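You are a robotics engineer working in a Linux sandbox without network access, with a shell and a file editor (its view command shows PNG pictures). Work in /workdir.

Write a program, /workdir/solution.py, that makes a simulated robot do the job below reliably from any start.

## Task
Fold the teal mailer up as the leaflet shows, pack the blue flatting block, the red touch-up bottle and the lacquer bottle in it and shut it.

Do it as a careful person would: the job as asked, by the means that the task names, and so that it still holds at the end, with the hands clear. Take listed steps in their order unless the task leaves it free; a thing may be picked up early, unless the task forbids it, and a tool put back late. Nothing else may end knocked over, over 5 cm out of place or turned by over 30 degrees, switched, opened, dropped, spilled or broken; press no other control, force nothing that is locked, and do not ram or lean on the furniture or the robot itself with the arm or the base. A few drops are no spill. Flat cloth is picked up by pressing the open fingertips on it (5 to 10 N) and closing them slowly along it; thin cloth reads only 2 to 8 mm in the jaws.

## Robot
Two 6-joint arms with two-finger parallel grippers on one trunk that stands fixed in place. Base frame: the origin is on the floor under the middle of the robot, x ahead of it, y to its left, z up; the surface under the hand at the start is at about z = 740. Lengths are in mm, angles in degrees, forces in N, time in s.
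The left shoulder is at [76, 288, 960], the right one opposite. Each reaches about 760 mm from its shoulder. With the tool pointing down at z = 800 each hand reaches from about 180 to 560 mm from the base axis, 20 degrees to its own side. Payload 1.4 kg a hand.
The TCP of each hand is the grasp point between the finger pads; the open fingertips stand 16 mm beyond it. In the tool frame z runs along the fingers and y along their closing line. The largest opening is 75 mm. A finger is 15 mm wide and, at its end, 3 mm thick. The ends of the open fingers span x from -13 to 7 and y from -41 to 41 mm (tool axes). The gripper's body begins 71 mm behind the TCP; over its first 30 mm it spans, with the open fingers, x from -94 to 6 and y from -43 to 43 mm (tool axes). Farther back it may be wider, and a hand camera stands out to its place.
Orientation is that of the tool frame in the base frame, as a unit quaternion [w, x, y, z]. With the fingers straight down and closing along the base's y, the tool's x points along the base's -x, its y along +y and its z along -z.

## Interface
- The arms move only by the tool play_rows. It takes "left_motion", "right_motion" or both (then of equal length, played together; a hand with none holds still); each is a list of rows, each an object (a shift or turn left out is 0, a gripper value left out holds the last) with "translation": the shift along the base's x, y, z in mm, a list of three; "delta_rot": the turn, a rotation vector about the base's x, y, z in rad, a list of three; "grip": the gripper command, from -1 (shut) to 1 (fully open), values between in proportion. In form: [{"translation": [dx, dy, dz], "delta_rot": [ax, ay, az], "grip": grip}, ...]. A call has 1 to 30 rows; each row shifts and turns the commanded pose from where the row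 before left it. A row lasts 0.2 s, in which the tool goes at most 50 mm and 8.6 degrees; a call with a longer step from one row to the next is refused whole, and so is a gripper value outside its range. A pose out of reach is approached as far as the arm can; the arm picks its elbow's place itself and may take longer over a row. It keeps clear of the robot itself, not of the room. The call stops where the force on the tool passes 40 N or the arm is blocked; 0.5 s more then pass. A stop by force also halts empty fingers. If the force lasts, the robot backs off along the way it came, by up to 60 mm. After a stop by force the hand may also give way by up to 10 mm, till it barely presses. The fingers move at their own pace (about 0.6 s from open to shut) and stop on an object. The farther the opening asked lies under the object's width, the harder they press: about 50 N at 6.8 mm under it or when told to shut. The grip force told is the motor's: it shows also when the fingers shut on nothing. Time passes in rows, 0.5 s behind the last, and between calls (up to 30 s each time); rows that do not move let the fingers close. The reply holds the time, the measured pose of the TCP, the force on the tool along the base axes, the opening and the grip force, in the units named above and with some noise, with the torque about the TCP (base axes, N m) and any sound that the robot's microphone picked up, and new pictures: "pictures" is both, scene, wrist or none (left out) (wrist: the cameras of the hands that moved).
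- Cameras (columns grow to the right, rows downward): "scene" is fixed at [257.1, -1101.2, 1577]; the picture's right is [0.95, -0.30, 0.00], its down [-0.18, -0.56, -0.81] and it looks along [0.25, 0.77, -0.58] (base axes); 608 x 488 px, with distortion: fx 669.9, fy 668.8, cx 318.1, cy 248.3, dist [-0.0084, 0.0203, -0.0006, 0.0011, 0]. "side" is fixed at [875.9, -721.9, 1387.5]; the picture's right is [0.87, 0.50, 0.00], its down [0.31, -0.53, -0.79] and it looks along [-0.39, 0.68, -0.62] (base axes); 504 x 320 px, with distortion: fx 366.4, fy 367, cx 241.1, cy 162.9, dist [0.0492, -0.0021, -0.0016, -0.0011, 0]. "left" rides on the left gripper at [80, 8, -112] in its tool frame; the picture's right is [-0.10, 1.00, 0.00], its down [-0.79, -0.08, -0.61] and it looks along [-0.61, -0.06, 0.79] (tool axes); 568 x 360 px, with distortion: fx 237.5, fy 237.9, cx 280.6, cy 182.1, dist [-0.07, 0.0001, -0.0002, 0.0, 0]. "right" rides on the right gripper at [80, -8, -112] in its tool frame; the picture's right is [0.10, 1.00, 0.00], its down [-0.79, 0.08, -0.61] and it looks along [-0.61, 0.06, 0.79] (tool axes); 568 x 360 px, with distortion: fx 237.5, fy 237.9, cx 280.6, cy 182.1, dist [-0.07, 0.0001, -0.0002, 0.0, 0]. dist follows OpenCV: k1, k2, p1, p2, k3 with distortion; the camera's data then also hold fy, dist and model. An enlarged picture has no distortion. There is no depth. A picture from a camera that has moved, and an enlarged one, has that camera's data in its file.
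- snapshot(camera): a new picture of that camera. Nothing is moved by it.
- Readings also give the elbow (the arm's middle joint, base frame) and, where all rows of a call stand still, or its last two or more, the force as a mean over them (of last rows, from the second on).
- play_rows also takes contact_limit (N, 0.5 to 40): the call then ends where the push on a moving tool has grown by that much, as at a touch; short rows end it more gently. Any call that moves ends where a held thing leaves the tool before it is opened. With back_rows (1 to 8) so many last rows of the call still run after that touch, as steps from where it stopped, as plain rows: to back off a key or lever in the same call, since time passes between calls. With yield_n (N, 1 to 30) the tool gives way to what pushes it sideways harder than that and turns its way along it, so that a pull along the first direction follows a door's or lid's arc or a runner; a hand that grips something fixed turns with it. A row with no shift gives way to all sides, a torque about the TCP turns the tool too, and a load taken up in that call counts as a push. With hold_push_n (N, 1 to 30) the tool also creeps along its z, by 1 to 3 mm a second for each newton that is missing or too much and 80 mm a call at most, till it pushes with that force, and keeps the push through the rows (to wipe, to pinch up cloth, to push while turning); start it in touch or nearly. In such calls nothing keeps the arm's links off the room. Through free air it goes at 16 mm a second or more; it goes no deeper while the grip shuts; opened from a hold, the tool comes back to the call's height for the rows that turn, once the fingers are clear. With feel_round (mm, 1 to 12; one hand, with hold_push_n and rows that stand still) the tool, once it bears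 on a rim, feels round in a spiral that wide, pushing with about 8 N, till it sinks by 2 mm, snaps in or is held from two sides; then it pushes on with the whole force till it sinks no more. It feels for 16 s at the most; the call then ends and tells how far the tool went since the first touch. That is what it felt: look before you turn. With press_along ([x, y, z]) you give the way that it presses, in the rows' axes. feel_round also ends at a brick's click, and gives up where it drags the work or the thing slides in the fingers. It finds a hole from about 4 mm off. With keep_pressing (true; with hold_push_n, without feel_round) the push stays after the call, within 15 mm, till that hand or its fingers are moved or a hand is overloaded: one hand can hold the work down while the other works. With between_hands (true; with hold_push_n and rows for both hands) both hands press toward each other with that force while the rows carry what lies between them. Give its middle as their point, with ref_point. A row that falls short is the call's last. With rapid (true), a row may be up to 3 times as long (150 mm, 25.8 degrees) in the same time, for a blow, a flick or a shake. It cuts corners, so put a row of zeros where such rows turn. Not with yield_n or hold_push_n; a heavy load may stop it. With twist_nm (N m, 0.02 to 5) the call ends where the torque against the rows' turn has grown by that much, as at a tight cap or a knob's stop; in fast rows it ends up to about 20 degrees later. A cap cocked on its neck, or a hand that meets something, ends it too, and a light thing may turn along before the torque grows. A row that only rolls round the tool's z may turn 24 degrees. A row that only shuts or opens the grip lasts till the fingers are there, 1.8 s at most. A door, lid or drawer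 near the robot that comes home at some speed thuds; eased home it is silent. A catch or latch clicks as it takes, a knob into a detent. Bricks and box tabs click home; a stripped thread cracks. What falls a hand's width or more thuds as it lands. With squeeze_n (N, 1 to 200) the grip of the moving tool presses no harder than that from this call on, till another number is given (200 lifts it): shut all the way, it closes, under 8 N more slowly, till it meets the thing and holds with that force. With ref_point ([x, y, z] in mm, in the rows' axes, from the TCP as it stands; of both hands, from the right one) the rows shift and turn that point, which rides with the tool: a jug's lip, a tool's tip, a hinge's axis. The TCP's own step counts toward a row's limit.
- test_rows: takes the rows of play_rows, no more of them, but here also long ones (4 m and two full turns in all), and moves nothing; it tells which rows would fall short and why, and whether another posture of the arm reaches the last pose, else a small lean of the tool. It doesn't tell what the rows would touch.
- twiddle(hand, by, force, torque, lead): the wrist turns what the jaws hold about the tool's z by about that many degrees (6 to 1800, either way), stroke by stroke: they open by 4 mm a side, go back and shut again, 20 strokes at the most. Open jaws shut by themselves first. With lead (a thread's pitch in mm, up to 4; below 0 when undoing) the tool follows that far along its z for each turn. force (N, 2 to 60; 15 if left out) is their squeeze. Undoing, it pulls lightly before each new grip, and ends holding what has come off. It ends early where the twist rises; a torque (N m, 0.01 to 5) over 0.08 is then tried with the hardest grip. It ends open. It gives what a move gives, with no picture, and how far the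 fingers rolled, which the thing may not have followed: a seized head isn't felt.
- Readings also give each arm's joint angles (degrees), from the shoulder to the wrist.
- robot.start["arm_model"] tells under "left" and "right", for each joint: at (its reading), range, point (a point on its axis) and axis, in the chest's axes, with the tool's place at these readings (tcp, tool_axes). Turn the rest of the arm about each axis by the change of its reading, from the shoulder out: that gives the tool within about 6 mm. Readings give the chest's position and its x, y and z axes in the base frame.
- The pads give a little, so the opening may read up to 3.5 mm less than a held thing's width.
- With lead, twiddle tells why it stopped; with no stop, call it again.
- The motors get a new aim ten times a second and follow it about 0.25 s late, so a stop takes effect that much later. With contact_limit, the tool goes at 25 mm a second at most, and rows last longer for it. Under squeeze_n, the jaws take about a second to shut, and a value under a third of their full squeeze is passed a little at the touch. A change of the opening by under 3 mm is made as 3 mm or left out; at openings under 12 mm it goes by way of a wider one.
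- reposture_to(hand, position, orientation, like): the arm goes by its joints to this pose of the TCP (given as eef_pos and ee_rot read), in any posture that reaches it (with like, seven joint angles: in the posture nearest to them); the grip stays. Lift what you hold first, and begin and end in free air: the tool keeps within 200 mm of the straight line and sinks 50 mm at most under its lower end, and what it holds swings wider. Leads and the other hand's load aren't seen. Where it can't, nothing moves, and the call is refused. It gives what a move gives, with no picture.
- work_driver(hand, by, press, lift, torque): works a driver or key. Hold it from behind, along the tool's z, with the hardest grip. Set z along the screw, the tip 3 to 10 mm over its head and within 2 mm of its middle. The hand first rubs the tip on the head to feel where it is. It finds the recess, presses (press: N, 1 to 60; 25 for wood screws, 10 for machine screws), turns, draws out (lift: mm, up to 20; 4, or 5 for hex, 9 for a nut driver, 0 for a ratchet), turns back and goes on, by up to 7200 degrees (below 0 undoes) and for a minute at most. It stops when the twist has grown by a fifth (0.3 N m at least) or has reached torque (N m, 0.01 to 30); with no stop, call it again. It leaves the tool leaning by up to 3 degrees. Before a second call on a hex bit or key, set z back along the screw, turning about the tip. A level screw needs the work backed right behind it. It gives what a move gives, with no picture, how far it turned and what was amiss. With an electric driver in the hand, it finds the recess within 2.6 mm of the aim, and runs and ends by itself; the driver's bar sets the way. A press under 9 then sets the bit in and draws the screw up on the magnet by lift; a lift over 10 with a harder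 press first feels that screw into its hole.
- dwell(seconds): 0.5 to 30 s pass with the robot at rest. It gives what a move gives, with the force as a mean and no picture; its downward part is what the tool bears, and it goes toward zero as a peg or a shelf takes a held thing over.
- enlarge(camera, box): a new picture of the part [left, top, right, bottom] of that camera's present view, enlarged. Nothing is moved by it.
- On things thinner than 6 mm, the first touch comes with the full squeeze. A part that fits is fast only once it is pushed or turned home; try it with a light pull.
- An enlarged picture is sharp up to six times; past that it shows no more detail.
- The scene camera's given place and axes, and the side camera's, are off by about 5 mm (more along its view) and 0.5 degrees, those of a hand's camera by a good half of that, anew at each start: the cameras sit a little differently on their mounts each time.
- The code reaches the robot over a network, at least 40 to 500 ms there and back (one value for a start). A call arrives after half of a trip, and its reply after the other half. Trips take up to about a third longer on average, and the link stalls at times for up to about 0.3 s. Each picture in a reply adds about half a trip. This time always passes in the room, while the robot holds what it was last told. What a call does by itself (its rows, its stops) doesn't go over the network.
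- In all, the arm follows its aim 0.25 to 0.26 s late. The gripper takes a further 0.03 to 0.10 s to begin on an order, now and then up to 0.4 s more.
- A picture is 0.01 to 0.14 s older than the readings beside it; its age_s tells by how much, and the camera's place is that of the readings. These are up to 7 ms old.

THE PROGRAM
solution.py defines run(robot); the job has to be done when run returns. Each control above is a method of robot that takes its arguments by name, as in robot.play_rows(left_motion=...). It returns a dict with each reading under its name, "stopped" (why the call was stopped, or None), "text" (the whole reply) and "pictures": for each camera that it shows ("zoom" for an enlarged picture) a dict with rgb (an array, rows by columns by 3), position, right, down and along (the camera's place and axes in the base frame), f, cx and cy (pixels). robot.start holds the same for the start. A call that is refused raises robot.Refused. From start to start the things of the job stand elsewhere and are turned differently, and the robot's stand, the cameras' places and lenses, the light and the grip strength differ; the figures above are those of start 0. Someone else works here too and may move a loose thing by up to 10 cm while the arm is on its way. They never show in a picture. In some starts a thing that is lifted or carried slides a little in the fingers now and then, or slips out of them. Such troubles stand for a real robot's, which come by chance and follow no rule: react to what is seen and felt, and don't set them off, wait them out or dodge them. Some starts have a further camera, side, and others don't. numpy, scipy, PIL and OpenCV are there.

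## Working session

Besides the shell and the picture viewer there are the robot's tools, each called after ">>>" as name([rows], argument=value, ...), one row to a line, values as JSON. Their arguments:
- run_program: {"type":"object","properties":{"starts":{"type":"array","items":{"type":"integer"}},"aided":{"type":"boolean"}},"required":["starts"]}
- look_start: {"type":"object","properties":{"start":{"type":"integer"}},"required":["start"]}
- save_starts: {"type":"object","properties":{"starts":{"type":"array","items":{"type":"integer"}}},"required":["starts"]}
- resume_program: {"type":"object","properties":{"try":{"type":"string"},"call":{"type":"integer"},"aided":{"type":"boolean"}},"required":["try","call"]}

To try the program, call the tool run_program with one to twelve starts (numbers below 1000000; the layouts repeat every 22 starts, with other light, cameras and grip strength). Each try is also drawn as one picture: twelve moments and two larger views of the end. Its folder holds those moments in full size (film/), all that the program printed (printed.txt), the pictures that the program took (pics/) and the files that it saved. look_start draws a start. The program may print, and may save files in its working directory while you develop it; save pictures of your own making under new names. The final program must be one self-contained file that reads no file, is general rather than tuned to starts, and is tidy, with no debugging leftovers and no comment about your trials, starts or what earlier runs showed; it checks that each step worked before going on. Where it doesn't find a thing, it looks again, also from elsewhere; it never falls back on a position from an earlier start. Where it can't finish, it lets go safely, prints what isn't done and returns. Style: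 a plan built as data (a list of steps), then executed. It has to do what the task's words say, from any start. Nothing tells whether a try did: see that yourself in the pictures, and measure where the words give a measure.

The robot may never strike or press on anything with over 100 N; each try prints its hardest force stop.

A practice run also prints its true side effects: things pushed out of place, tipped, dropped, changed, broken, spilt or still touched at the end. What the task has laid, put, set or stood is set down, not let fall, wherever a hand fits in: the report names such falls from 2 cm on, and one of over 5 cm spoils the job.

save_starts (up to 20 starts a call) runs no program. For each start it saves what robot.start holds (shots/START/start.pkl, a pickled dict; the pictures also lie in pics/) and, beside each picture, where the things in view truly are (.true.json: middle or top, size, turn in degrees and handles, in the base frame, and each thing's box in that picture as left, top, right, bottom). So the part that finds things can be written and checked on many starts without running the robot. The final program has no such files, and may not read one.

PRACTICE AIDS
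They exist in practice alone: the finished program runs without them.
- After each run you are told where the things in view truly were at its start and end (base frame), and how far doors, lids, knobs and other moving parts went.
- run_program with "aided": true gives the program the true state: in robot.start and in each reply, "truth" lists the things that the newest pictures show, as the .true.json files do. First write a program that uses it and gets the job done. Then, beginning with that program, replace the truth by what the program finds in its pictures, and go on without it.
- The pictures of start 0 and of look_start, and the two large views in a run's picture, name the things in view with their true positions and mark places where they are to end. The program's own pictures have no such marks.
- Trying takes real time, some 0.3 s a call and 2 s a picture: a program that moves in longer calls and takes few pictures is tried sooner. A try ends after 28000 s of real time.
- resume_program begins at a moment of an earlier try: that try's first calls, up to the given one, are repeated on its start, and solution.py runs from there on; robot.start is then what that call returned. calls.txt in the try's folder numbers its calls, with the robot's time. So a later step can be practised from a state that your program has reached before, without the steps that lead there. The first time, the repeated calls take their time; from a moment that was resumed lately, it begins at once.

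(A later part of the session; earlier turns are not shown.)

```bash
cd /workdir; cat src/c_see.py src/d_fit.py
```

```text
# ---------------------------------------------------------------- pictures

def ramp(values, zero, one):
    return np.clip((values - zero) / (one - zero), 0, 1)


def bench_grid(xs, ys, height=0.0):
    return np.dstack([*np.meshgrid(xs, ys), np.full((len(ys), len(xs)), TABLE + height)])


BENCH_HUE = vec(1.12, 1, 0.82)


class View:
    """A picture with its camera. p and R are the camera's place and axes as best known."""

    def __init__(self, name, picture, arm=None):
        self.name, self.arm = name, arm
        self.image = cv2.GaussianBlur(np.asarray(picture["rgb"], np.float32), (0, 0), 0.7)
        self.given_p = self.p = np.array(picture["position"], float)
        axes = np.column_stack([picture["right"], picture["down"], picture["along"]])
        self.given_R = self.R = Rotation.from_matrix(axes).as_matrix()
        self.f = vec(picture["f"], picture.get("fy", picture["f"]))
        self.centre = vec(picture["cx"], picture["cy"])
        self.dist = np.zeros(5) if picture.get("dist") is None else np.array(picture["dist"], float)
        self.size = vec(*self.image.shape[1::-1])
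        if arm:
            self.q, self.tool_R, self.gap = arm.q, arm.read_R, arm.gap
        bench = self.bench_colour()
        cast = np.clip(bench / bench[1] / BENCH_HUE, 0.9, 1.1).astype(np.float32)
        r, g, b = np.moveaxis(self.image / cast, 2, 0)
        self.green = np.ascontiguousarray(g)
        self.teal = (np.minimum(g, b) - r - np.maximum(0, b - 1.15 * g)) / (r + g + b + 60)
        self.colours = self.sort_colours(bench)
        self.label = (self.teal > 0.06).astype(np.float32) - self.colours["bench"]
        self.coarse = None

    def bench_colour(self):
        """The bench's own colour tells the picture's brightness and cast."""
        pixels = self.project(bench_grid(np.arange(330, 700, 8), np.arange(-400, 400, 8)))
        seen = self.sample(self.image, pixels)[self.shows(pixels)]
        seen = seen[seen[:, 0] >= 0.95 * seen[:, 1:].max(1)]
        warmth = seen[:, 0] - seen[:, 2]
        return np.median(seen[warmth >= np.percentile(warmth, 40)], 0) if len(seen) > 20 else 135 * BENCH_HUE

    def sort_colours(self, bench):
        """For each colour a layer from 0 to 1."""
        r, g, b = np.moveaxis(np.log((self.image + 8) / (bench + 8)).astype(np.float32), 2, 0)
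        plain = ramp(self.teal, 0.07, 0.04)
        black = self.specks(ramp(r, -0.05, -0.4) * ramp(b - r, 0.05, 0.22) * ramp(b - g, 0.55, 0.4) * plain)
        glint = ramp(b - r, 0.15, 0.3) * plain * cv2.dilate(black, np.ones((15, 15)))
        return {"bench": ramp(r - b, -0.22, -0.12) * ramp(r - g, 0.35, 0.2) * ramp(g, -1.1, -0.8) * plain,
                "blue": ramp(b - g, 0.25, 0.5) * ramp(b - r, 0.55, 0.85) * plain,
                "red": ramp(r - g, 0.2, 0.6),
                "cream": ramp(g - r, 0.0, 0.07) * ramp(g, -0.25, 0.15) * ramp(b - g, 0.3, 0.18) * plain,
                "black": np.maximum(black, 0.8 * glint)}

    def specks(self, layer, largest=60):
        """A layer without its lines and without the patches that are larger than so many mm on the bench."""
        solid = cv2.morphologyEx((layer > 0.3).astype(np.uint8), cv2.MORPH_OPEN, np.ones((3, 3)))
        _, patches, boxes, middles = cv2.connectedComponentsWithStats(solid)
        depth = (TABLE + 25 - self.p[2]) / np.minimum(self.rays(middles)[:, 2], -0.05)
        small = boxes[:, 2:4].max(1) * depth / self.f[0] < largest
        return layer * cv2.dilate((small[patches] & (patches > 0)).astype(np.uint8), np.ones((3, 3)))

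    def project(self, points):
        d = (np.asarray(points, float) - self.p) @ self.R
        x, y = np.moveaxis(d[..., :2] / np.maximum(d[..., 2:], 1e-3), -1, 0)
        k, r2 = self.dist, np.minimum(x * x + y * y, 3.3)
        radial = 1 + k[0] * r2 + k[1] * r2 ** 2 + k[4] * r2 ** 3
        bent = np.stack([x * radial + 2 * k[2] * x * y + k[3] * (r2 + 2 * x * x),
                         y * radial + k[2] * (r2 + 2 * y * y) + 2 * k[3] * x * y], -1)
        return np.where(((d[..., 2] > 15) & (r2 < 3.2))[..., None], self.centre + self.f * bent, -1e4)

    def rays(self, pixels):
        K = np.array([[self.f[0], 0, self.centre[0]], [0, self.f[1], self.centre[1]], [0, 0, 1]])
        flat = cv2.undistortPoints(np.asarray(pixels, float).reshape(-1, 1, 2), K, self.dist)[:, 0]
        return np.c_[flat, np.ones(len(flat))] @ self.R.T

    def shows(self, pixels, border=4):
        return np.all((pixels > border) & (pixels < self.size - 1 - border), -1)

    @staticmethod
    def sample(layer, pixels):
        return cv2.remap(layer, np.asarray(pixels, np.float32), None, cv2.INTER_LINEAR)

    def at(self, layer, points):
        """A layer's values where these points are seen; zero outside the picture."""
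        return self.sample(layer, self.project(points))

    def overlap(self, frames, shrink=4):
        """How much of a mailer with these panel frames would fall on teal, less what would fall on the bench."""
        size = (self.size / shrink).astype(int)
        if self.coarse is None:
            grid = np.stack(np.meshgrid(np.arange(size[0]), np.arange(size[1])), -1) * shrink
            straight = np.dstack([(grid - self.centre) / self.f, np.ones(size[::-1])])
            self.coarse = self.sample(cv2.blur(self.label, (shrink, shrink)),
                                      self.project(self.p + 100 * straight @ self.R.T))
        mask = np.zeros(size[::-1], np.uint8)
        for name, (R, p) in frames.items():
            d = (PANELS[name][3] @ R[:, :2].T + p + R[:, 2] * CARD / 2 - self.p) @ self.R
            if d[:, 2].max() > 20:
                pixels = (self.centre + self.f * d[:, :2] / np.maximum(d[:, 2:], 10)) / shrink
                cv2.fillPoly(mask, [np.round(pixels * 8).astype(np.int32)], 1, cv2.LINE_8, 3)
        return float((self.coarse * mask).sum())


def crossings(frames, eye, points):
    """For each ray from the eye and each panel: how far along it meets the panel (1: at its point)."""
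    found = np.full((len(points), len(NAMES)), np.inf)
    for index, name in enumerate(NAMES):
        R, p = frames[name]
        origin, rays = (eye - p) @ R, (points - eye) @ R
        for face in (0, CARD):
            t = (face - origin[2]) / (rays[:, 2] + 1e-9)
            met = (t > 0) & inside(PANELS[name][3], origin[:2] + t[:, None] * rays[:, :2])
            found[met, index] = np.minimum(found[met, index], t[met])
    return found


def expected_edges(frames, view):
    """The points where the picture should show the end of a teal face, against the room or against a cut edge."""
    R = np.array([frames[name][0] for name in NAMES])[RIM_PANEL]
    normal, out = R[:, :, 2], np.einsum("nij,nj->ni", R[:, :, :2], RIM_OUT)
    P = np.einsum("nij,nj->ni", R[:, :, :2], RIM_POINT) + np.array([frames[name][1] for name in NAMES])[RIM_PANEL]
    facing = ((view.p - P) * normal).sum(1) / np.linalg.norm(view.p - P, axis=1)
    P = P + normal * (facing[:, None] > 0) * CARD
    k = np.flatnonzero(view.shows(view.project(P)) & (np.abs(facing) > 0.15))
    P, out, along, panel = P[k], out[k], np.cross(normal[k], out[k]), RIM_PANEL[k]
    distance = np.linalg.norm(P - view.p, axis=1)
    ray = (P - view.p) / distance[:, None]
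    across = np.cross(ray, along)
    across *= (np.sign((across * out).sum(1)) / np.linalg.norm(across, axis=1))[:, None]
    before = crossings(frames, view.p, P - out)
    before[np.arange(len(k)), panel] = np.inf
    cut = np.where(RIM_CREASE[k], 0, CARD * np.maximum(0, -(out * ray).sum(1)))
    beyond = crossings(frames, view.p, P + across * (cut + 1.2)[:, None]).min(1, initial=np.inf)
    free = np.isinf(beyond)
    use = (before.min(1, initial=np.inf) > 1 - 2 / distance) & (free | (cut * view.f[0] / distance > 1.2) & (beyond > 1))
    pixels = view.project(P)
    n = (view.project(P + along) - pixels)[:, ::-1] * [1, -1]
    n *= (np.sign(((view.project(P + across) - pixels) * n).sum(1)) / (np.linalg.norm(n, axis=1) + 1e-9))[:, None]
    return {"P": P[use], "pixel": pixels[use], "normal": n[use], "panel": panel[use], "free": free[use]}


def find_edges(view, edges, reach):
    """How far from each expected point, along its normal, the picture has such an edge, and whether it has one."""
    if not len(edges["P"]):
        return np.zeros(0), np.zeros(0, bool)
    reach = np.broadcast_to(reach, len(edges["P"]))[:, None]
    s = np.arange(-np.ceil(reach.max()) - 2, np.ceil(reach.max()) + 2.1, 0.5)
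    n = edges["normal"][:, None]
    line = edges["pixel"][:, None] + n * s[:, None]
    beside = [line + n[..., ::-1] * [shift, -shift] for shift in (-2, 0, 2)]
    teal = np.array([view.sample(view.teal, points) for points in beside])
    green = np.array([view.sample(view.green, points) for points in beside])
    fades = (teal[..., :-6] - teal[..., 6:]).min(0)
    darkens = 0.25 * ((green[..., :-6] - green[..., 6:]) / (green[..., :-6] + 20)).min(0)
    valid = (teal[1, :, :-6] > 0.07) & view.shows(line[:, 3:-3], 3)
    score, s = np.where(edges["free"][:, None], fades, np.maximum(fades, darkens)) * valid, s[3:-3]
    peak = (score >= np.roll(score, 1, 1)) & (score > np.roll(score, -1, 1)) & (score > 0.05) & (np.abs(s) <= reach)
    peak &= np.roll(valid, 1, 1) & np.roll(valid, -1, 1)
    j = np.argmax(peak * (np.minimum(score, 0.15) + 0.05) / (1 + (s / (0.6 * reach)) ** 2), 1).clip(1, len(s) - 2)
    a, b, c = (score[np.arange(len(j)), j + k] for k in (-1, 0, 1))
    return s[j] + 0.25 * np.clip((a - c) / np.minimum(a - 2 * b + c, -1e-6), -1, 1), peak[np.arange(len(j)), j]


def find_fingertip(view, near):
    """The pixel of the dark fingertip that points up the picture near a pixel, or None."""
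    x, y = np.round(near).astype(int)
    patch = cv2.resize(view.image[y - 14:y + 16, x - 14:x + 15].max(2), None, fx=4, fy=4, interpolation=cv2.INTER_CUBIC)
    dark, light = np.percentile(patch[-24:], 12), np.median(patch[:12])
    if light < 1.6 * dark or patch[:12].min() < 0.7 * light:
        return None
    parts = cv2.connectedComponents((patch < (dark + light) / 2).astype(np.uint8))[1]
    rows, columns = np.nonzero(parts == np.bincount(parts[-4], minlength=2)[1:].argmax() + 1)
    if not len(rows) or rows.min() < 12:
        return None
    return vec(x - 14 + (columns[rows < rows.min() + 6].mean() - 1.5) / 4, y - 14 + (rows.min() - 2) / 4)




def match_blank(views, cell=5):
    """The flat blank that covers the most teal and the least bench, and the share of it that was seen as teal."""
    xs, ys = np.arange(-60, 1000, cell), np.arange(-700, 700, cell)
    label = np.clip(sum(view.at(view.label, bench_grid(xs, ys)) for view in views), -1, 1)
    half, best = 280 // cell, (-np.inf,)
    for yaw in range(0, 360, 4):
        mask = np.zeros((2 * half + 1,) * 2, np.float32)
        for *_, outline in PANELS.values():
            cv2.fillPoly(mask, [np.round(outline @ turn(UP, yaw)[:2, :2].T / cell + half).astype(np.int32)], 1)
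        _, share, _, (i, j) = cv2.minMaxLoc(cv2.matchTemplate(label, mask / mask.sum(), cv2.TM_CCORR))
        best = max(best, (share, xs[i + half], ys[j + half], yaw))
    return Mailer.lying(*best[1:]), best[0]


class Thing:
    """A thing to pack: points of its surface by colour, the ways it can lie, and where it was last seen."""

    def __init__(self, name, hand, colour, size):
        self.name, self.hand, self.colour, self.size = name, hand, colour, vec(*size)
        self.round = size[0] == size[1]
        self.p, self.R, self.missed_at = None, np.eye(3), []
        if self.round:
            self.parts = {colour: self.rings((15, 2, 0.5), (12.5, 5, 1.5)),
                          "black": self.rings((8, 11, 0), (8, 19, 1), (7, 20, 9), (3, 20, 9))}
            self.stances = [(np.eye(3), [0]), (turn(vec(0, 1, 0), 90), range(0, 360, 15))]
        else:
            signs = np.array([(x, y, z) for x in np.linspace(-1, 1, 5) for y in (-1, 0, 1) for z in (-1, 1)])
            self.parts = {colour: (signs * (self.size / 2 - 1), None)}
            self.stances = [(np.eye(3), range(0, 180, 10)), (turn(vec(1, 0, 0), 90), range(0, 180, 10))]

    @staticmethod
    def rings(*rings):
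        """Points and normals on rings of (radius, height, how much they face up)."""
        ways = [heading(angle) for angle in range(0, 360, 30)]
        return (np.array([radius * way + z * UP for radius, z, _ in rings for way in ways]),
                np.array([unit(way + up * UP) for _, _, up in rings for way in ways]))

    def height(self, R=None):
        R = self.R if R is None else R
        return self.size[np.abs(R[2]).argmax()]

    def width(self, way):
        """Across a level direction."""
        return self.size[0 if self.round else np.abs(heading(way + 90) @ self.R).argmax()]

    def foot(self):
        return vec(*self.p[:2], TABLE)

    def likeness(self, view, places, R):
        """How well the picture shows it at each of these places, from 0 to 1."""
        total = np.ones(len(places))
        for colour, (points, normals) in self.parts.items():
            facing = np.ones(len(points)) if normals is None else np.clip(normals @ R.T @ unit(view.p - places[0]), 0, 0.4)
            total *= view.at(view.colours[colour], places[:, None] + points @ R.T) @ facing / (facing.sum() + 1e-3)
        round_about = places[:, None] + [self.size.max() * heading(angle) for angle in range(0, 360, 30)]
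        ground = view.at(view.colours["bench"], round_about) + (view.at(view.teal, round_about) > 0.06)
        if not self.round:
            ray = unit(places[0] - view.p)
            ways = np.array([turn(ray, angle) @ unit(np.cross(ray, view.R[:, 0])) for angle in range(0, 360, 20)])
            outline = ways * (np.abs(ways @ R) @ self.size / 2 + 2 + 1.5 * np.linalg.norm(places[0] - view.p) / view.f[0])[:, None]
            total *= 1 - view.at(view.colours[self.colour], places[:, None] + outline).mean(1)
        if self.colour == "cream":
            total *= ramp(view.at(view.colours["red"], places[:, None] + self.parts["cream"][0] @ R.T).mean(1), 0.15, 0.03)
        return total ** (1 / len(self.parts)) * ramp(ground.mean(1), 0.3, 0.7)

    def match(self, view, near=None, within=130, cell=4):
        """Its likeness, middle and axes where the picture shows it best."""
        xs, ys = np.arange(200, 800, cell), np.arange(-600, 600, cell)
        grid = bench_grid(xs, ys, 22)
        hint = np.prod([cv2.blur(view.at(view.colours[colour], grid), (9, 9)) for colour in self.parts], 0)
        hint *= cv2.blur(np.abs(view.at(view.label, grid)), (25, 25)) ** 2
        hint *= np.linalg.norm(grid - view.p, axis=2) < 2.3 * view.f[0]
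        if near is not None:
            hint *= np.linalg.norm((grid - near)[..., :2], axis=2) < within
        best = (0.0, None, None)
        for _ in range(5):
            seed = grid.reshape(-1, 3)[hint.argmax()]
            hint *= np.linalg.norm(grid - seed, axis=2) > 30
            for k, (stance, yaws) in enumerate(self.stances):
                middle = vec(*seed[:2], TABLE + self.height(stance) / 2)
                for span, steps in ((21, 15), (4, 9)):
                    offsets = np.linspace(-span, span, steps)
                    places = middle + (bench_grid(offsets, offsets) - TABLE * UP).reshape(-1, 3)
                    scores = np.array([self.likeness(view, places, turn(UP, yaw) @ stance) for yaw in yaws])
                    weights = np.exp(60 * (scores - scores.max()))
                    middle, yaw = weights.sum(0) @ places / weights.sum(), yaws[weights.sum(1).argmax()]
                    yaws = yaw + np.linspace(-8, 8, 9) if len(yaws) > 1 else yaws
                misses = sum(np.linalg.norm(middle - place) < 45 for place in self.missed_at if near is None)
                best = max(best, (scores.max() * (0.75 if k else 1) * 0.8 ** misses, middle, turn(UP, yaw) @ stance), key=lambda found: found[0])
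        return best


def make_things():
    return [Thing("blue flatting block", "right", "blue", (60, 38, 20)),
            Thing("red touch-up bottle", "left", "red", (32, 32, 40)),
            Thing("lacquer bottle", "left", "cream", (32, 32, 40))]
class Estimate:
    """What is known about the arms' errors, the fixed cameras and the mailer, refined with every picture."""
    PART = {"left": slice(0, 18), "right": slice(18, 36), "scene": slice(36, 42), "side": slice(42, 48),
            "left play": slice(48, 54), "right play": slice(54, 60), "mailer": slice(60, 60 + len(Mailer.KEYS))}
    EDGE_NOISE = 2.0

    def __init__(self, arms):
        self.arms = arms
        self.x = np.zeros(self.PART["mailer"].stop)
        fixed = vec(6, 6, 6, 0.5, 0.5, 0.5)
        self.cov = np.diag(np.r_[Arm.ERROR_SPREAD, Arm.ERROR_SPREAD, fixed, fixed, np.zeros(len(self.x) - 48)] ** 2)
        self.doubt = self.cov[:48, :48].copy()
        self.random = np.random.default_rng(0)

    @property
    def mailer(self):
        return Mailer(self.x[self.PART["mailer"]])

    def index(self, key):
        return self.PART["mailer"].start + Mailer.KEYS.index(key)

    def spread(self, key):
        return np.sqrt(self.cov[self.index(key), self.index(key)])

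    def forget(self, indices, spread):
        self.cov[indices, :] = self.cov[:, indices] = 0
        self.cov[indices, indices] = np.square(spread)

    def expect(self, key, value=None, spread=0.0):
        """Take a new guess for one of the mailer's values."""
        if value is not None:
            self.x[self.index(key)] = value
        self.forget([self.index(key)], spread)

    def suppose(self, guesses):
        """guesses {key: (value, spread)}"""
        for key, (value, spread) in guesses.items():
            self.expect(key, value, spread)

    def loosen(self, keys, spread):
        for key in keys:
            self.cov[self.index(key), self.index(key)] += spread ** 2

    def trust_cameras(self):
        """Hold the arms' and cameras' errors fixed, so that a poor fit cannot spoil them."""
        self.doubt = self.cov[:48, :48].copy()
        self.forget(np.arange(48), 0)

    def doubt_cameras(self):
        self.cov[:48, :48] = self.doubt

    def place(self, view, x=None):
        x = self.x if x is None else x
        error = x[self.PART[view.name]]
        if view.arm:
            R, t = view.arm.drift(view.q, error, x[self.PART[view.name + " play"]])
            view.p = R @ (view.given_p + view.tool_R @ error[12:15]) + t
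            view.R = R @ rot(view.tool_R @ np.radians(error[15:])) @ view.given_R
        else:
            view.p, view.R = view.given_p + error[:3], rot(np.radians(error[3:])) @ view.given_R
        return view

    def camera_motion(self, view):
        """How the camera shifts and turns with each value."""
        motion = np.zeros((6, len(self.x)))
        self.place(view)
        p, R = view.p, view.R
        for part in [view.name] + [view.name + " play"] * bool(view.arm):
            for i in range(self.PART[part].start, self.PART[part].stop):
                if self.cov[i, i] > 0:
                    self.place(view, self.x + 0.1 * np.eye(len(self.x))[i])
                    motion[:, i] = np.r_[view.p - p, rotvec(view.R @ R.T)] / 0.1
        self.place(view)
        return motion

    def slopes(self, view, motion, mailer, frames, P, normal, panel):
        """How each edge point moves along its normal in the picture with each value."""
        pixel = view.project(P)
        G = np.stack([((view.project(P + 0.1 * axis) - pixel) * normal).sum(1) / 0.1 for axis in np.eye(3)], 1)
        J = -np.hstack([G, np.cross(P - view.p, G)]) @ motion
        columns = [G, np.radians(np.cross(P - mailer.p, G))]
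        for k, name in enumerate(CREASES):
            (R, p), (_, point, axis, _) = frames[name], PANELS[name]
            columns.append((np.radians((np.cross(R @ axis, P - p - R @ point) * G).sum(1)) * HANGS_ON[panel, k])[:, None])
        J[:, self.PART["mailer"]] = np.hstack(columns)
        return J

    def root(self):
        values, vectors = np.linalg.eigh(self.cov)
        return vectors[:, values > 1e-9] * np.sqrt(values[values > 1e-9])

    def search(self, views, motions, root, tries):
        """A rough fit by the areas of teal, for when the guess may be far off."""
        places = [(view.p, view.R) for view in views]

        def score(z):
            change = root @ z
            frames, total = Mailer((self.x + change)[self.PART["mailer"]]).frames(), 0.0
            for view, motion, (p, R) in zip(views, motions, places):
                twist = motion @ change
                view.p, view.R = p + twist[:3], rot(twist[3:]) @ R
                total += view.overlap(frames)
            return total - 0.5 * z @ z

        best = np.zeros(root.shape[1])
        for width in (1.2, 0.8, 0.5, 0.35, 0.25, 0.15, 0.1):
            guesses = np.vstack([best, best + width * self.random.standard_normal((tries, len(best)))])
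            top = guesses[np.argsort([-score(z) for z in guesses])[:5]]
            best = max([top[0], top.mean(0)], key=score)
        return best

    def fit(self, views, tries=0, start=None):
        """Bring the estimate into line with these pictures. Gives the share of expected edges found in each."""
        for hand in HANDS:
            self.x[self.PART[hand + " play"]] = 0
            self.forget(np.arange(len(self.x))[self.PART[hand + " play"]], Arm.PLAY_SPREAD)
        motions = [self.camera_motion(view) for view in views]
        root, x0 = self.root(), self.x.copy()
        if start is not None:
            z, doubt = np.linalg.lstsq(root, start - x0, rcond=None)[0], 0.25
        elif tries:
            z, doubt = self.search(views, motions, root, tries), 1.0
        else:
            z, doubt = np.zeros(root.shape[1]), 2.5
        for width in doubt * vec(1, 0.7, 0.45, 0.3, 0.2, 0.1, 0.05, 0):
            self.x = x0 + root @ z
            mailer = self.mailer
            frames, rows, misses, reaches, shares = mailer.frames(), [], [], [], []
            for view, motion in zip(views, motions):
                edges = expected_edges(frames, self.place(view))
                J = self.slopes(view, motion, mailer, frames, edges["P"], edges["normal"], edges["panel"]) @ root
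                reach = np.clip(width * np.linalg.norm(J, axis=1), 0, 32) + 3
                miss, found = find_edges(view, edges, reach)
                rows.append(J[found]), misses.append(miss[found]), reaches.append(reach[found])
                shares.append(found.sum() / (len(found) + 1))
            J, miss, reach = np.vstack(rows), np.concatenate(misses), np.concatenate(reaches)
            step = np.zeros(len(z))
            for soft in (1, 0.5, 0.35, 0.35):
                weight = 1 / (1 + ((miss - J @ step) / (soft * reach)) ** 2) ** 2 / (self.EDGE_NOISE * reach / 3) ** 2
                information = np.eye(len(z)) + J.T @ (J * weight[:, None])
                step = np.linalg.solve(information, J.T @ (weight * miss) - z)
            z = z + step
        self.x, self.cov = x0 + root @ z, root @ np.linalg.solve(information, root.T)
        self.share_errors()
        for view in views:
            self.place(view)
        return shares

    def agreement(self, views, changes):
        """How well the pictures would show the mailer with some of its values changed."""
        state = self.mailer.state
        for key, value in changes.items():
            state[Mailer.KEYS.index(key)] = value
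        frames, total = Mailer(state).frames(), 0.0
        for view in views:
            edges = expected_edges(frames, view)
            miss, found = find_edges(view, edges, 4)
            unhidden = np.abs(view.sample(view.label, edges["pixel"][None])[0]) if len(miss) else 0
            total += np.where(found, 1.5 - (miss / 3) ** 2, -0.4 - 1.2 * unhidden).sum() + 0.3 * view.overlap(frames)
        return total

    def fit_any(self, views, tries):
        """Fit, and also try other guesses: the mailer may have been moved, and a crease in doubt may be at any angle."""
        doubtful = [crease for crease in CREASES if self.spread(crease) >= 6]
        guess = self.x.copy(), self.cov.copy()
        shares = self.fit(views, tries)

        def try_also(changes, tries=0, start=None):
            nonlocal guess, shares
            score, x, cov = self.agreement(views, {}), self.x, self.cov
            self.x, self.cov = guess[0].copy(), guess[1].copy()
            self.suppose(changes)
            new_guess = self.x.copy(), self.cov.copy()
            new_shares = self.fit(views, tries, start)
            if self.agreement(views, {}) > score + 10:
                guess, shares = new_guess, new_shares
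            else:
                self.x, self.cov = x, cov
                self.share_errors()
                for view in views:
                    self.place(view)

        if np.mean(shares) < 0.42:
            try_also({"x": (None, 50), "y": (None, 50), "yaw": (None, 25)}, 150)
        for crease in doubtful:
            angle = max(range(-4, 116, 4), key=lambda angle: self.agreement(views, {crease: angle}))
            if abs(angle - self.mailer[crease]) > 5:
                start = self.x.copy()
                start[self.index(crease)] = angle
                try_also({crease: (angle, 5)}, start=start)
        return shares

    def fit_fingertips(self, view):
        """The fingertips in a hand's own picture tell how its camera sits on the mount."""
        points = view.arm.read_p + np.array([[5.7, s * (view.gap / 2 + 2), 16] for s in (-1, 1)]) @ view.tool_R.T
        mount = np.arange(12, 18) + self.PART[view.name].start

        def pixels(error):
            view.p = view.given_p + view.tool_R @ error[:3]
            view.R = rot(view.tool_R @ np.radians(error[3:])) @ view.given_R
            return view.project(points)

        expected = pixels(self.x[mount])
        seen = [find_fingertip(view, pixel) for pixel in expected]
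        if all(pixel is not None for pixel in seen):
            J = np.zeros((4, len(self.x)))
            J[:, mount] = np.column_stack([(pixels(self.x[mount] + 0.1 * e) - expected).ravel() / 0.1 for e in np.eye(6)])
            miss, noise = (seen - expected).ravel(), J @ self.cov @ J.T + 1.5 ** 2 * np.eye(4)
            if miss @ np.linalg.solve(noise, miss) < 20:
                gain = self.cov @ J.T @ np.linalg.inv(noise)
                self.x, self.cov = self.x + gain @ miss, self.cov - gain @ J @ self.cov
        self.share_errors()

    def share_errors(self):
        for hand in HANDS:
            self.arms[hand].error = self.x[self.PART[hand]].copy()
```

```bash
cd /workdir; cat src/g_walls.py src/h_sides.py
```

```text
PINCH_U, PINCH_HEIGHT, PINCH_LEAN = -50, 27, 30


def pinch(rig, hand, closing=(), what="card"):
    """Shut the fingers, on the way through some poses, and check that they hold one thickness of card."""
    arm = rig.arms[hand]
    rig.play({hand: rig.line(hand, closing, 6) + [closing[-1] if closing else arm.aim] * 4}, {hand: 0})
    note("pinch", arm.gap)
    if not 1 < arm.gap < 5:
        raise Trouble(f"the {hand} hand missed the {what}")


def draw_back(rig, hand, by=60):
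    rig.shift(hand, -by * rig.arms[hand].aim[1][:, 2], step=15)


def lift_blank(rig):
    """Pressing on the overhang tips the blank up, so that the right hand gets a finger under the end of a side wall."""
    m, left = rig.mailer, rig.arms["left"]
    spot = m.at(-45, -105, CARD)
    R = tool(leaning(TOWARD_ROBOT, np.clip((228 - spot[0]) / 1.8, 0, 33)), m.v, -m.u)
    side = tool(leaning(-m.u, 62), UP, -m.v)

    def under(u, gap, height=7):
        return tip_at(m.at(u, 12, height), side, lower_tip(side, gap))

    rig.move("right", under(250, 44, 70), under(240, 44, 15), gap=44)
    press_on(rig, "left", vec(rig.edge + 14, spot[1], spot[2]), R, 5)
    level = left.tip()[2]
    rig.move("left", tip_at(vec(rig.edge + 14, spot[1], level + 14), R), tip_at(vec(*spot[:2], level + 14), R), push=NO_PUSH, step=12)
    settle(rig, "left", spot, (1, 1, 0))
    rig.shift("left", -14 * UP, step=4)
    settle(rig, "left", vec(0, 0, level - 0.3 * (rig.edge - left.tip()[0])), (0, 0, 1), within=1.2, tries=5, step=3)
    note("seesaw", level, left.tip(), rig.edge, left.force)
    rig.move("right", under(236, 44), step=5)
    settle(rig, "right", m.at(236, 12, 7), offset=lower_tip(side, 44))
    rig.move("right", under(195, 44), step=8)
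    pinch(rig, "right", [under(195, 3, 10)], "side wall")
    rig.shift("left", -14 * R[:, 2], step=5)
    draw_back(rig, "left", 110)
    rest(rig, "left")
    to = Mailer.lying(min(425, rig.edge + 182), 0, -95)
    pitch = turn(-to.u, 18)
    R = to.R @ m.R.T @ side
    rig.move("right", tip_at(to.at(190, 12, 22), R), tip_at(to.at(190, 12, 40), pitch @ R), step=15, swing=4)
    rig.known.suppose({"x": (to["x"], 8), "y": (0, 8), "z": (TABLE + 22, 8), "tilt x": (-15 * to.u[0], 4), "tilt y": (15, 4), "yaw": (to["yaw"], 4),
                       "back": (8, 4), "lid": (7, 4), "right outer": (8, 5), "right top": (10, 5), "right inner": (10, 5),
                       "left outer": (0, 4), "front": (0, 2)})
    rig.move("left", watching(left, to.at(-20, -40, 30), 300, 20, 60))
    rig.look("left", "scene", tries=40)


def wall_pose(m, crease, wall):
    """The pose that pinches the front wall, given a point on its crease and its angle from the bench."""
    level = unit([*m.v[:2], 0])
    up = unit(np.cross(np.cross(m.u, -level * cos(wall) + UP * sin(wall)), m.u))
    return tip_at(crease + PINCH_HEIGHT * up, tool(-up * cos(PINCH_LEAN) + m.u * sin(PINCH_LEAN), np.cross(up, m.u), -m.u))


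def take_front(rig):
    m = rig.mailer
    tip = m.on("front", PINCH_U, -49 - PINCH_HEIGHT)
    R = wall_pose(m, tip, 47)[1]
    rig.move("left", tip_at(tip - 60 * R[:, 2] + 40 * UP, R), tip_at(tip - 60 * R[:, 2], R), gap=64)
    rig.move("left", tip_at(tip, R), step=12)
    pinch(rig, "left", what="front wall")
    rig.grip("right", 40)
    draw_back(rig, "right", 28)
    rig.move("right", tip_at(m.on("right inner", 245, 12) + 110 * UP, tool(leaning(-m.u, 35), m.v + UP, -m.u)))


def swung(m, floor, wall, lift=0):
    """The pose that holds the front wall, with the floor raised about the back crease. Both angles from the bench."""
    return wall_pose(m, m.at(PINCH_U, 49 - 98 * cos(floor), CARD / 2 + 98 * sin(floor) + lift), wall)


def work_place(rig):
    """Where the box is made: on the bench, and within both hands' reach up to the top of its lid."""
    beyond = max(0, rig.edge - 324)
    return Mailer.lying(394 + beyond, -8 - beyond, -91)


def fold_back(rig):
    """Crease the back wall: it stays on the bench while the floor is swung over it by the front wall."""
    m, arm = Mailer.lying(342, -5, -77), rig.arms["left"]
    rig.move("left", swung(m, 22, 55), step=15, swing=4)
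    press_on(rig, "right", m.at(50, 180, CARD), tool(leaning(-m.u + 0.2 * m.v, 35), m.v, -m.u), 14)
    peek(rig, "scene", half=300)
    for floor, wall in ((40, 58), (65, 72), (90, 88), (120, 104)):
        along = -m.v * cos(floor) + UP * sin(floor)
        rig.move("left", swung(m, floor, wall), step=9, swing=5, push=3 * np.cross(along, m.u) - 2.5 * along)
    peek(rig, "scene", "right", half=300)
    rig.move("left", swung(m, 100, 92, 2), swung(m, 80, 78, 2), swung(m, 65, 66, 2), step=12, push=NO_PUSH)
    lift_off(rig, "right", 20)
    rig.shift("right", 110 * m.u + 15 * m.v + 110 * UP)
    rest(rig, "right")
    m = work_place(rig)
    rig.move("left", swung(m, 45, 50, 18), swung(m, 15, 45, 8), swung(m, 0, 55), swung(m, 0, 104), step=15)
    rig.move("left", swung(m, 0, 54), step=15)
    rig.grip("left", 24)
    draw_back(rig, "left", 70)
    rig.known.suppose({key: (0, 0) for key in Mailer.KEYS})
    rig.known.suppose({"x": (m["x"], 8), "y": (m["y"], 8), "z": (TABLE, 0), "yaw": (m["yaw"], 3), "front": (48, 8), "back": (55, 8), "lid": (0, 4)})
    survey(rig)


def survey(rig, *hands, tries=30):
    """Draw the hands back to where their cameras see the whole mailer, and look."""
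    hands = hands or HANDS
    poses = {hand: watching(rig.arms[hand], rig.mailer.at(-45 * OUTWARD[hand], 0, 45), 330, 5, 15, 19) for hand in hands}
    rig.play({hand: rig.line(hand, [pose]) for hand, pose in poses.items()})
    for hand in hands:
        rig.recover(hand)
    rig.look(*hands, "scene", tries=tries)


def check(rig, crease, least, most):
    if not least < rig.mailer[crease] < most:
        raise Trouble(f"the {crease} stands at {rig.mailer[crease]:.0f} degrees")
    rig.known.expect(crease, None, min(3, rig.known.spread(crease)))


def moved(rig, by=5, **creases):
    """The mailer may have slid, and these creases, unless locked, are thought to rest at (angle, spread)."""
    rig.known.loosen(["x", "y"], by)
    rig.known.loosen(["yaw"], by / 2)
    guesses = {key.replace("_", " "): guess for key, guess in creases.items()}
    rig.known.suppose({key: guess for key, guess in guesses.items() if key not in rig.locked})


def fold_front(rig):
    """Push the front wall well past upright, so that it springs back to about upright.

    The right hand goes on holding the floor down, since the lid's weight could now tip the blank over.
    """
    m = rig.mailer

    def along(angle):
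        return UP * sin(angle) - m.v * cos(angle)

    def against(angle, radius=47):
        point = m.at(-5, -49, CARD / 2) + radius * along(angle) - 4 * along(angle + 90)
        return tip_at(point, tool(leaning(m.v + 0.3 * m.u, np.interp(angle, (70, 148), (35, 50))), m.v, -m.u))

    first = m["front"]
    if first > 74 or m["back"] > 65:
        return
    start = against(first - 27, 62)
    press_on(rig, "right", m.at(50, 24, CARD), tool(leaning(-m.u, 40), m.v, m.u), 20, hover=90)
    rig.move("left", (start[0] + 70 * UP - 30 * m.u, start[1]), start, gap=0)
    rig.move("left", against(first - 5), step=8)
    sweep(rig, "left", against, lambda angle: along(angle + 90), np.linspace(first + 18, 146, 6), 4)
    note(m.local(rig.arms["left"].tip()), rig.arms["left"].force, m.local(rig.arms["right"].tip())), peek(rig, "scene")
    rig.wait(25)
    rig.move("left", against(135), against(110), against(80), against(55, 70), step=12, push=NO_PUSH)
    rig.shift("left", 90 * UP - 70 * m.u)
    moved(rig, 3, front=(82, 6))


def press_back(rig):
    """Draw the standing lid forward and press on the back wall, so that it is bent well past upright too."""
    m, arm = rig.mailer, rig.arms["right"]

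    def behind(angle, radius=None, off=6):
        radius = radius or np.interp(angle, (120, 135, 148), (135, 100, 58))
        return steepest(arm, m.at(15, 49 + radius * cos(angle) + off * sin(angle), radius * sin(angle) - off * cos(angle)))

    first = m["back"] + m["lid"] * 2 / 3
    press_on(rig, "left", m.at(-178, 10, CARD), tool(leaning(m.u, 40), m.v, -m.u), 12)
    if arm.push.any():
        lift_off(rig, "right", 100)
    rig.move("right", behind(100, 255), behind(80, 255), behind(first, 250, 25), gap=0)
    rig.move("right", behind(first, 240, 45), behind(first, 180, 45), step=15)
    rig.move("right", *[behind(angle, 180, 25) for angle in np.arange(first + 10, 80, 12)], behind(90, 180), behind(105, 165), behind(120), step=12)
    sweep(rig, "right", behind, lambda angle: -UP, (132, 142, 149, 153), 4, 20)
    note(m.local(arm.tip()), m.local(behind(153)[0] + behind(153)[1] @ TIP), arm.force), peek(rig, "scene", "left")
    rig.wait(25)
    rig.move("right", behind(135, 75), behind(120), behind(105, 165), behind(90, 185), behind(78, 190, 35), step=10, push=NO_PUSH)
    rig.move("right", behind(78, 250, 25))
    lift_off(rig, "left", 100)
    moved(rig, 3, back=(86, 6), lid=(0, 5))
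    rig.move("right", behind(115, 260))
    survey(rig)


def hold_pose(m, hand):
    """The pose that pinches the upright front wall from the hand's own side, its wrist well out of the other's way."""
    inward = m.u * OUTWARD[hand]
    return tip_at(m.at(-26 * OUTWARD[hand], -49, 37), tool(leaning(inward, 47), m.v, -inward))


def hold_front(rig, hand):
    """Pinch the front wall and bear down on it. A box that has strayed is drawn back to its place."""
    if rig.holder == hand:
        return
    let_go(rig)
    m, place = rig.mailer, work_place(rig)
    p, R = hold_pose(m, hand)
    out = -m.v * 35 * cos(m["front"])
    rig.move(hand, (p + out + 75 * UP, R), gap=40, squeeze_n=200)
    rig.move(hand, (p + out, R), step=12)
    settle(rig, hand, p + out, offset=np.zeros(3))
    pinch(rig, hand, [(p, R)], "front wall")
    rig.holder = hand
    strayed = np.linalg.norm(m.p - place.p) > 20 or abs(wrap(m["yaw"] - place["yaw"])) > 9
    if strayed:
        rig.move(hand, hold_pose(place, hand), step=6, swing=2)
        rig.known.suppose({key: (place[key], 5) for key in ("x", "y", "yaw")})
    rig.bear(hand, -10 * UP)
    moved(rig, 3, front=(90, 2))
    if strayed:
        survey(rig, OTHER[hand])


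def let_go(rig):
    hand, rig.holder = rig.holder, None
    if hand:
        rig.bear(hand, NO_PUSH, 3)
        rig.grip(hand, 36)
        rig.shift(hand, 75 * UP, step=15)
        moved(rig, 2, front=(None, 4))
        survey(rig)


def fold_ear(rig, hand, wall):
    """Push an ear well past square. One that already stands square enough, or behind a raised wall, is left alone."""
    m, name, s, t = rig.mailer, f"{hand} {wall} ear", -OUTWARD[hand], 1 if wall == "back" else -1
    if m[name] > 81 or m[f"{hand} outer"] > 25:
        return
    hinge, arm = m.at(82.4 * s, t * (49 + 20 * cos(m[wall])), 15), rig.arms[hand]

    def along(angle):
        return s * m.u * cos(angle) - t * m.v * sin(angle)

    def against(angle, radius=33, off=4):
        R = tool(leaning(-s * m.u + m.v * (wall == "back") * angle / 450, 40), m.v, UP) @ turn(UP, -22 * s)
        return tip_at(hinge + radius * along(angle) - off * along(angle + 90), R)

    p, R = against(0, 33, 24)
    rig.move(hand, (p + 70 * s * m.u + 110 * UP - 90 * m.v * (wall == "back"), R), (p + 60 * s * m.u + 15 * UP, R), gap=0)
    rig.move(hand, (p, R), step=15)
    settle(rig, hand, p, offset=np.zeros(3), within=3)
    sweep(rig, hand, against, lambda angle: along(angle + 90), np.linspace(25, 152 if m[name] < 50 else 160, 6), 2, 16)
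    note(m.local(arm.tip()), m.local(against(145)[0] + against(145)[1] @ TIP), m.local(rig.arms[OTHER[hand]].tip())), peek(rig, hand)
    rig.wait(15)
    rig.move(hand, against(120), against(90), against(55, 36), step=10, push=NO_PUSH)
    rig.shift(hand, 60 * s * m.u + 60 * UP)
    moved(rig, 3, **{name: (88, 10), wall: (None, 4)})
    survey(rig, hand)
def right_back(rig, hand):
    """Nudge the back wall upright by the lid's wing."""
    m, out = rig.mailer, -OUTWARD[hand] * rig.mailer.u
    if rig.locked or m[f"{hand} outer"] > 25:
        return
    R = tool(leaning(-out + 0.2 * m.v, 50), m.v, UP) @ turn(UP, 30 * OUTWARD[hand])

    def at(u, v):
        return tip_at(m.at(0, v, 118) + u * out, R)

    rig.move(hand, at(175, 0), at(165, 105), at(112, 105), gap=0)
    rig.move(hand, at(112, 36), step=10)
    rig.move(hand, at(112, 75), step=6)
    rig.move(hand, at(175, 75), at(215, 0))
    moved(rig, 1, back=(85, 4))


def over_side(m, hand, across, height, lean, gap):
    """The pose that puts the inner fingertip so far in from the foot of a side wall, and so high."""
    inward = OUTWARD[hand] * m.u
    R = turn(np.cross(inward, UP), lean) @ tool(leaning(m.v, 30), m.u, -m.v)
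    point = m.at(0, -12, height) + (across - 87.2) * inward
    return tip_at(point, R, CORNER + vec(0, np.sign(R[:, 1] @ inward) * gap / 2, 0))


def through(rig, hand, m, stages, push=None):
    """Take a hand through stages of (across, height, lean, gap) over its side wall."""
    steps = np.vstack([np.linspace(a, b, 5)[1:] for a, b in zip(stages, stages[1:])])
    rig.play({hand: [over_side(m, hand, *step) for step in steps]}, {hand: steps[:, 3]}, {hand: push}, sliding=True)


def raise_side(rig, hand):
    """Stand the outer wall up. If it lies flat, the holding hand tips the box so that a finger gets under its end."""
    m, holder, inward = rig.mailer, OTHER[hand], OUTWARD[hand] * rig.mailer.u

    def shut(across, height, lean=56):
        return over_side(m, hand, across, height, lean, 0)

    if m[f"{hand} outer"] > 25:
        rig.move(hand, over_side(m, hand, -120, 150, 45, 52), over_side(m, hand, -95, 72, 56, 52), gap=52)
        through(rig, hand, m, [(-95, 72, 56, 52), (-55, 72, 56, 52), (-15, 76, 56, 52), (17, 92, 55, 54), ROLL[0]])
        return
    level = rig.arms[holder].aim
    roll, pivot = turn(np.cross(UP, inward), 7), m.p + 86 * inward
    rig.move(hand, shut(-165, 90, 45), shut(-155, 25), gap=0)
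    rig.move(holder, (pivot + roll @ (level[0] - pivot), roll @ level[1]), push=NO_PUSH, step=4, swing=2)
    rig.move(hand, shut(-150, 9), step=6)
    settle(rig, hand, shut(-150, 9)[0], offset=np.zeros(3), within=3)
    rig.move(hand, shut(-112, 9), shut(-106, 32), step=8)
    rig.move(holder, level, push=-10 * UP, step=3, swing=2)
    rig.move(hand, *[shut(-108 * cos(angle) - 3, 108 * sin(angle)) for angle in range(30, 91, 15)], step=12)
    peek(rig, "scene")
    through(rig, hand, m, [(-3, 108, 56, 0), (-3, 108, 56, 28), (-2, 108, 56, 55), (18, 106, 55, 55), ROLL[0]])


ROLL = [(32, 96, 53, 55), (42, 81, 44, 58), (45, 63, 30, 54), (41, 47, 19, 45), (33, 36, 9, 35), (24, 27, 0, 27)]


def lock_side(rig, hand):
    """Roll the inner wall down over the ears, squeeze it to the outer wall and draw it down till its tab clicks in."""
    m, arm, clicks = rig.mailer, rig.arms[hand], rig.clicks
    through(rig, hand, m, ROLL, -3 * UP)
    note(m.local(arm.tip(CORNER)), arm.gap, arm.force @ m.R), peek(rig, "scene")
    closing = [over_side(m, hand, across, 22, -5, across + 5) for across in (18, 14, 10, 10, 10)]
    rig.play({hand: closing}, {hand: 0}, {hand: NO_PUSH}, sliding=True, squeeze_n=12)
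    for harder in (15, 20, 28, 40):
        if arm.gap > 14:
            rig.grip(hand, 0, squeeze_n=harder)
    note(m.local(arm.tip(CORNER)), arm.gap), peek(rig, "scene")
    for squeeze in (10, 16, 22, 10, 16, 26):
        rig.grip(hand, 17)
        rig.move(hand, over_side(m, hand, 11, 30, -2, 17), step=8, sliding=True)
        rig.grip(hand, 0, squeeze_n=squeeze)
        height = arm.tip()[2]
        note("sq", squeeze, m.local(arm.tip(CORNER)), arm.gap, rig.robot.last[hand + "_grip_force"], arm.force)
        for push in range(8, 33, 8):
            rig.move(hand, over_side(m, hand, 8, 20, -2, 10), step=3, push=-push * UP, sliding=True)
            note("   ", push, m.local(arm.tip(CORNER)), arm.gap, arm.force)
            if rig.clicks > clicks or rig.stopped or arm.tip()[2] < height - 9:
                break
        peek(rig, "scene")
        rig.bear(hand, NO_PUSH, 3)
        if rig.clicks > clicks:
            break
    slid = (arm.tip() - m.at(-82.4 * OUTWARD[hand], 0)) @ m.u * m.u
    rig.known.suppose({"x": (m["x"] + slid[0], 3), "y": (m["y"] + slid[1], 3)})
    rig.grip(hand, 30, squeeze_n=200)
    rig.shift(hand, 65 * UP - 10 * m.v, step=15)
    walls = [f"{hand} {name}" for name in ("outer", "top", "inner")]
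    if rig.clicks == clicks:
        moved(rig, 6, **dict.fromkeys(walls, (70, 20)))
        survey(rig, hand)
        check(rig, f"{hand} outer", 80, 100)
    square = walls + [f"{hand} front ear", f"{hand} back ear"] + ["front", "back"] * bool(rig.locked)
    moved(rig, 3, **{"back": (88, 2), **dict.fromkeys(square, (90, 0))})
    rig.locked.update(square)
    survey(rig, hand)


def seat_side(rig, hand):
    """Press on top of a side wall, so that its tab goes right home."""
    m, arm = rig.mailer, rig.arms[hand]
    top, inward = m.at(-80 * OUTWARD[hand], -3, 68), OUTWARD[hand] * m.u
    R = tool(leaning(m.v, 11), m.v, -inward)
    stand_by(rig, OTHER[hand])
    rig.move(hand, tip_at(top + 40 * UP, R), tip_at(top + 12 * UP, R), gap=0)
    settle(rig, hand, top + 10 * UP, within=1.5)
    rig.shift(hand, -10 * UP, step=4)
    rig.bear(hand, 3 * inward - 22 * UP, 12)
    note(m.local(arm.tip()), arm.force), peek(rig, OTHER[hand])
    rig.bear(hand, NO_PUSH)
    lift_off(rig, hand, 60)
    moved(rig, 3)
    survey(rig)
```

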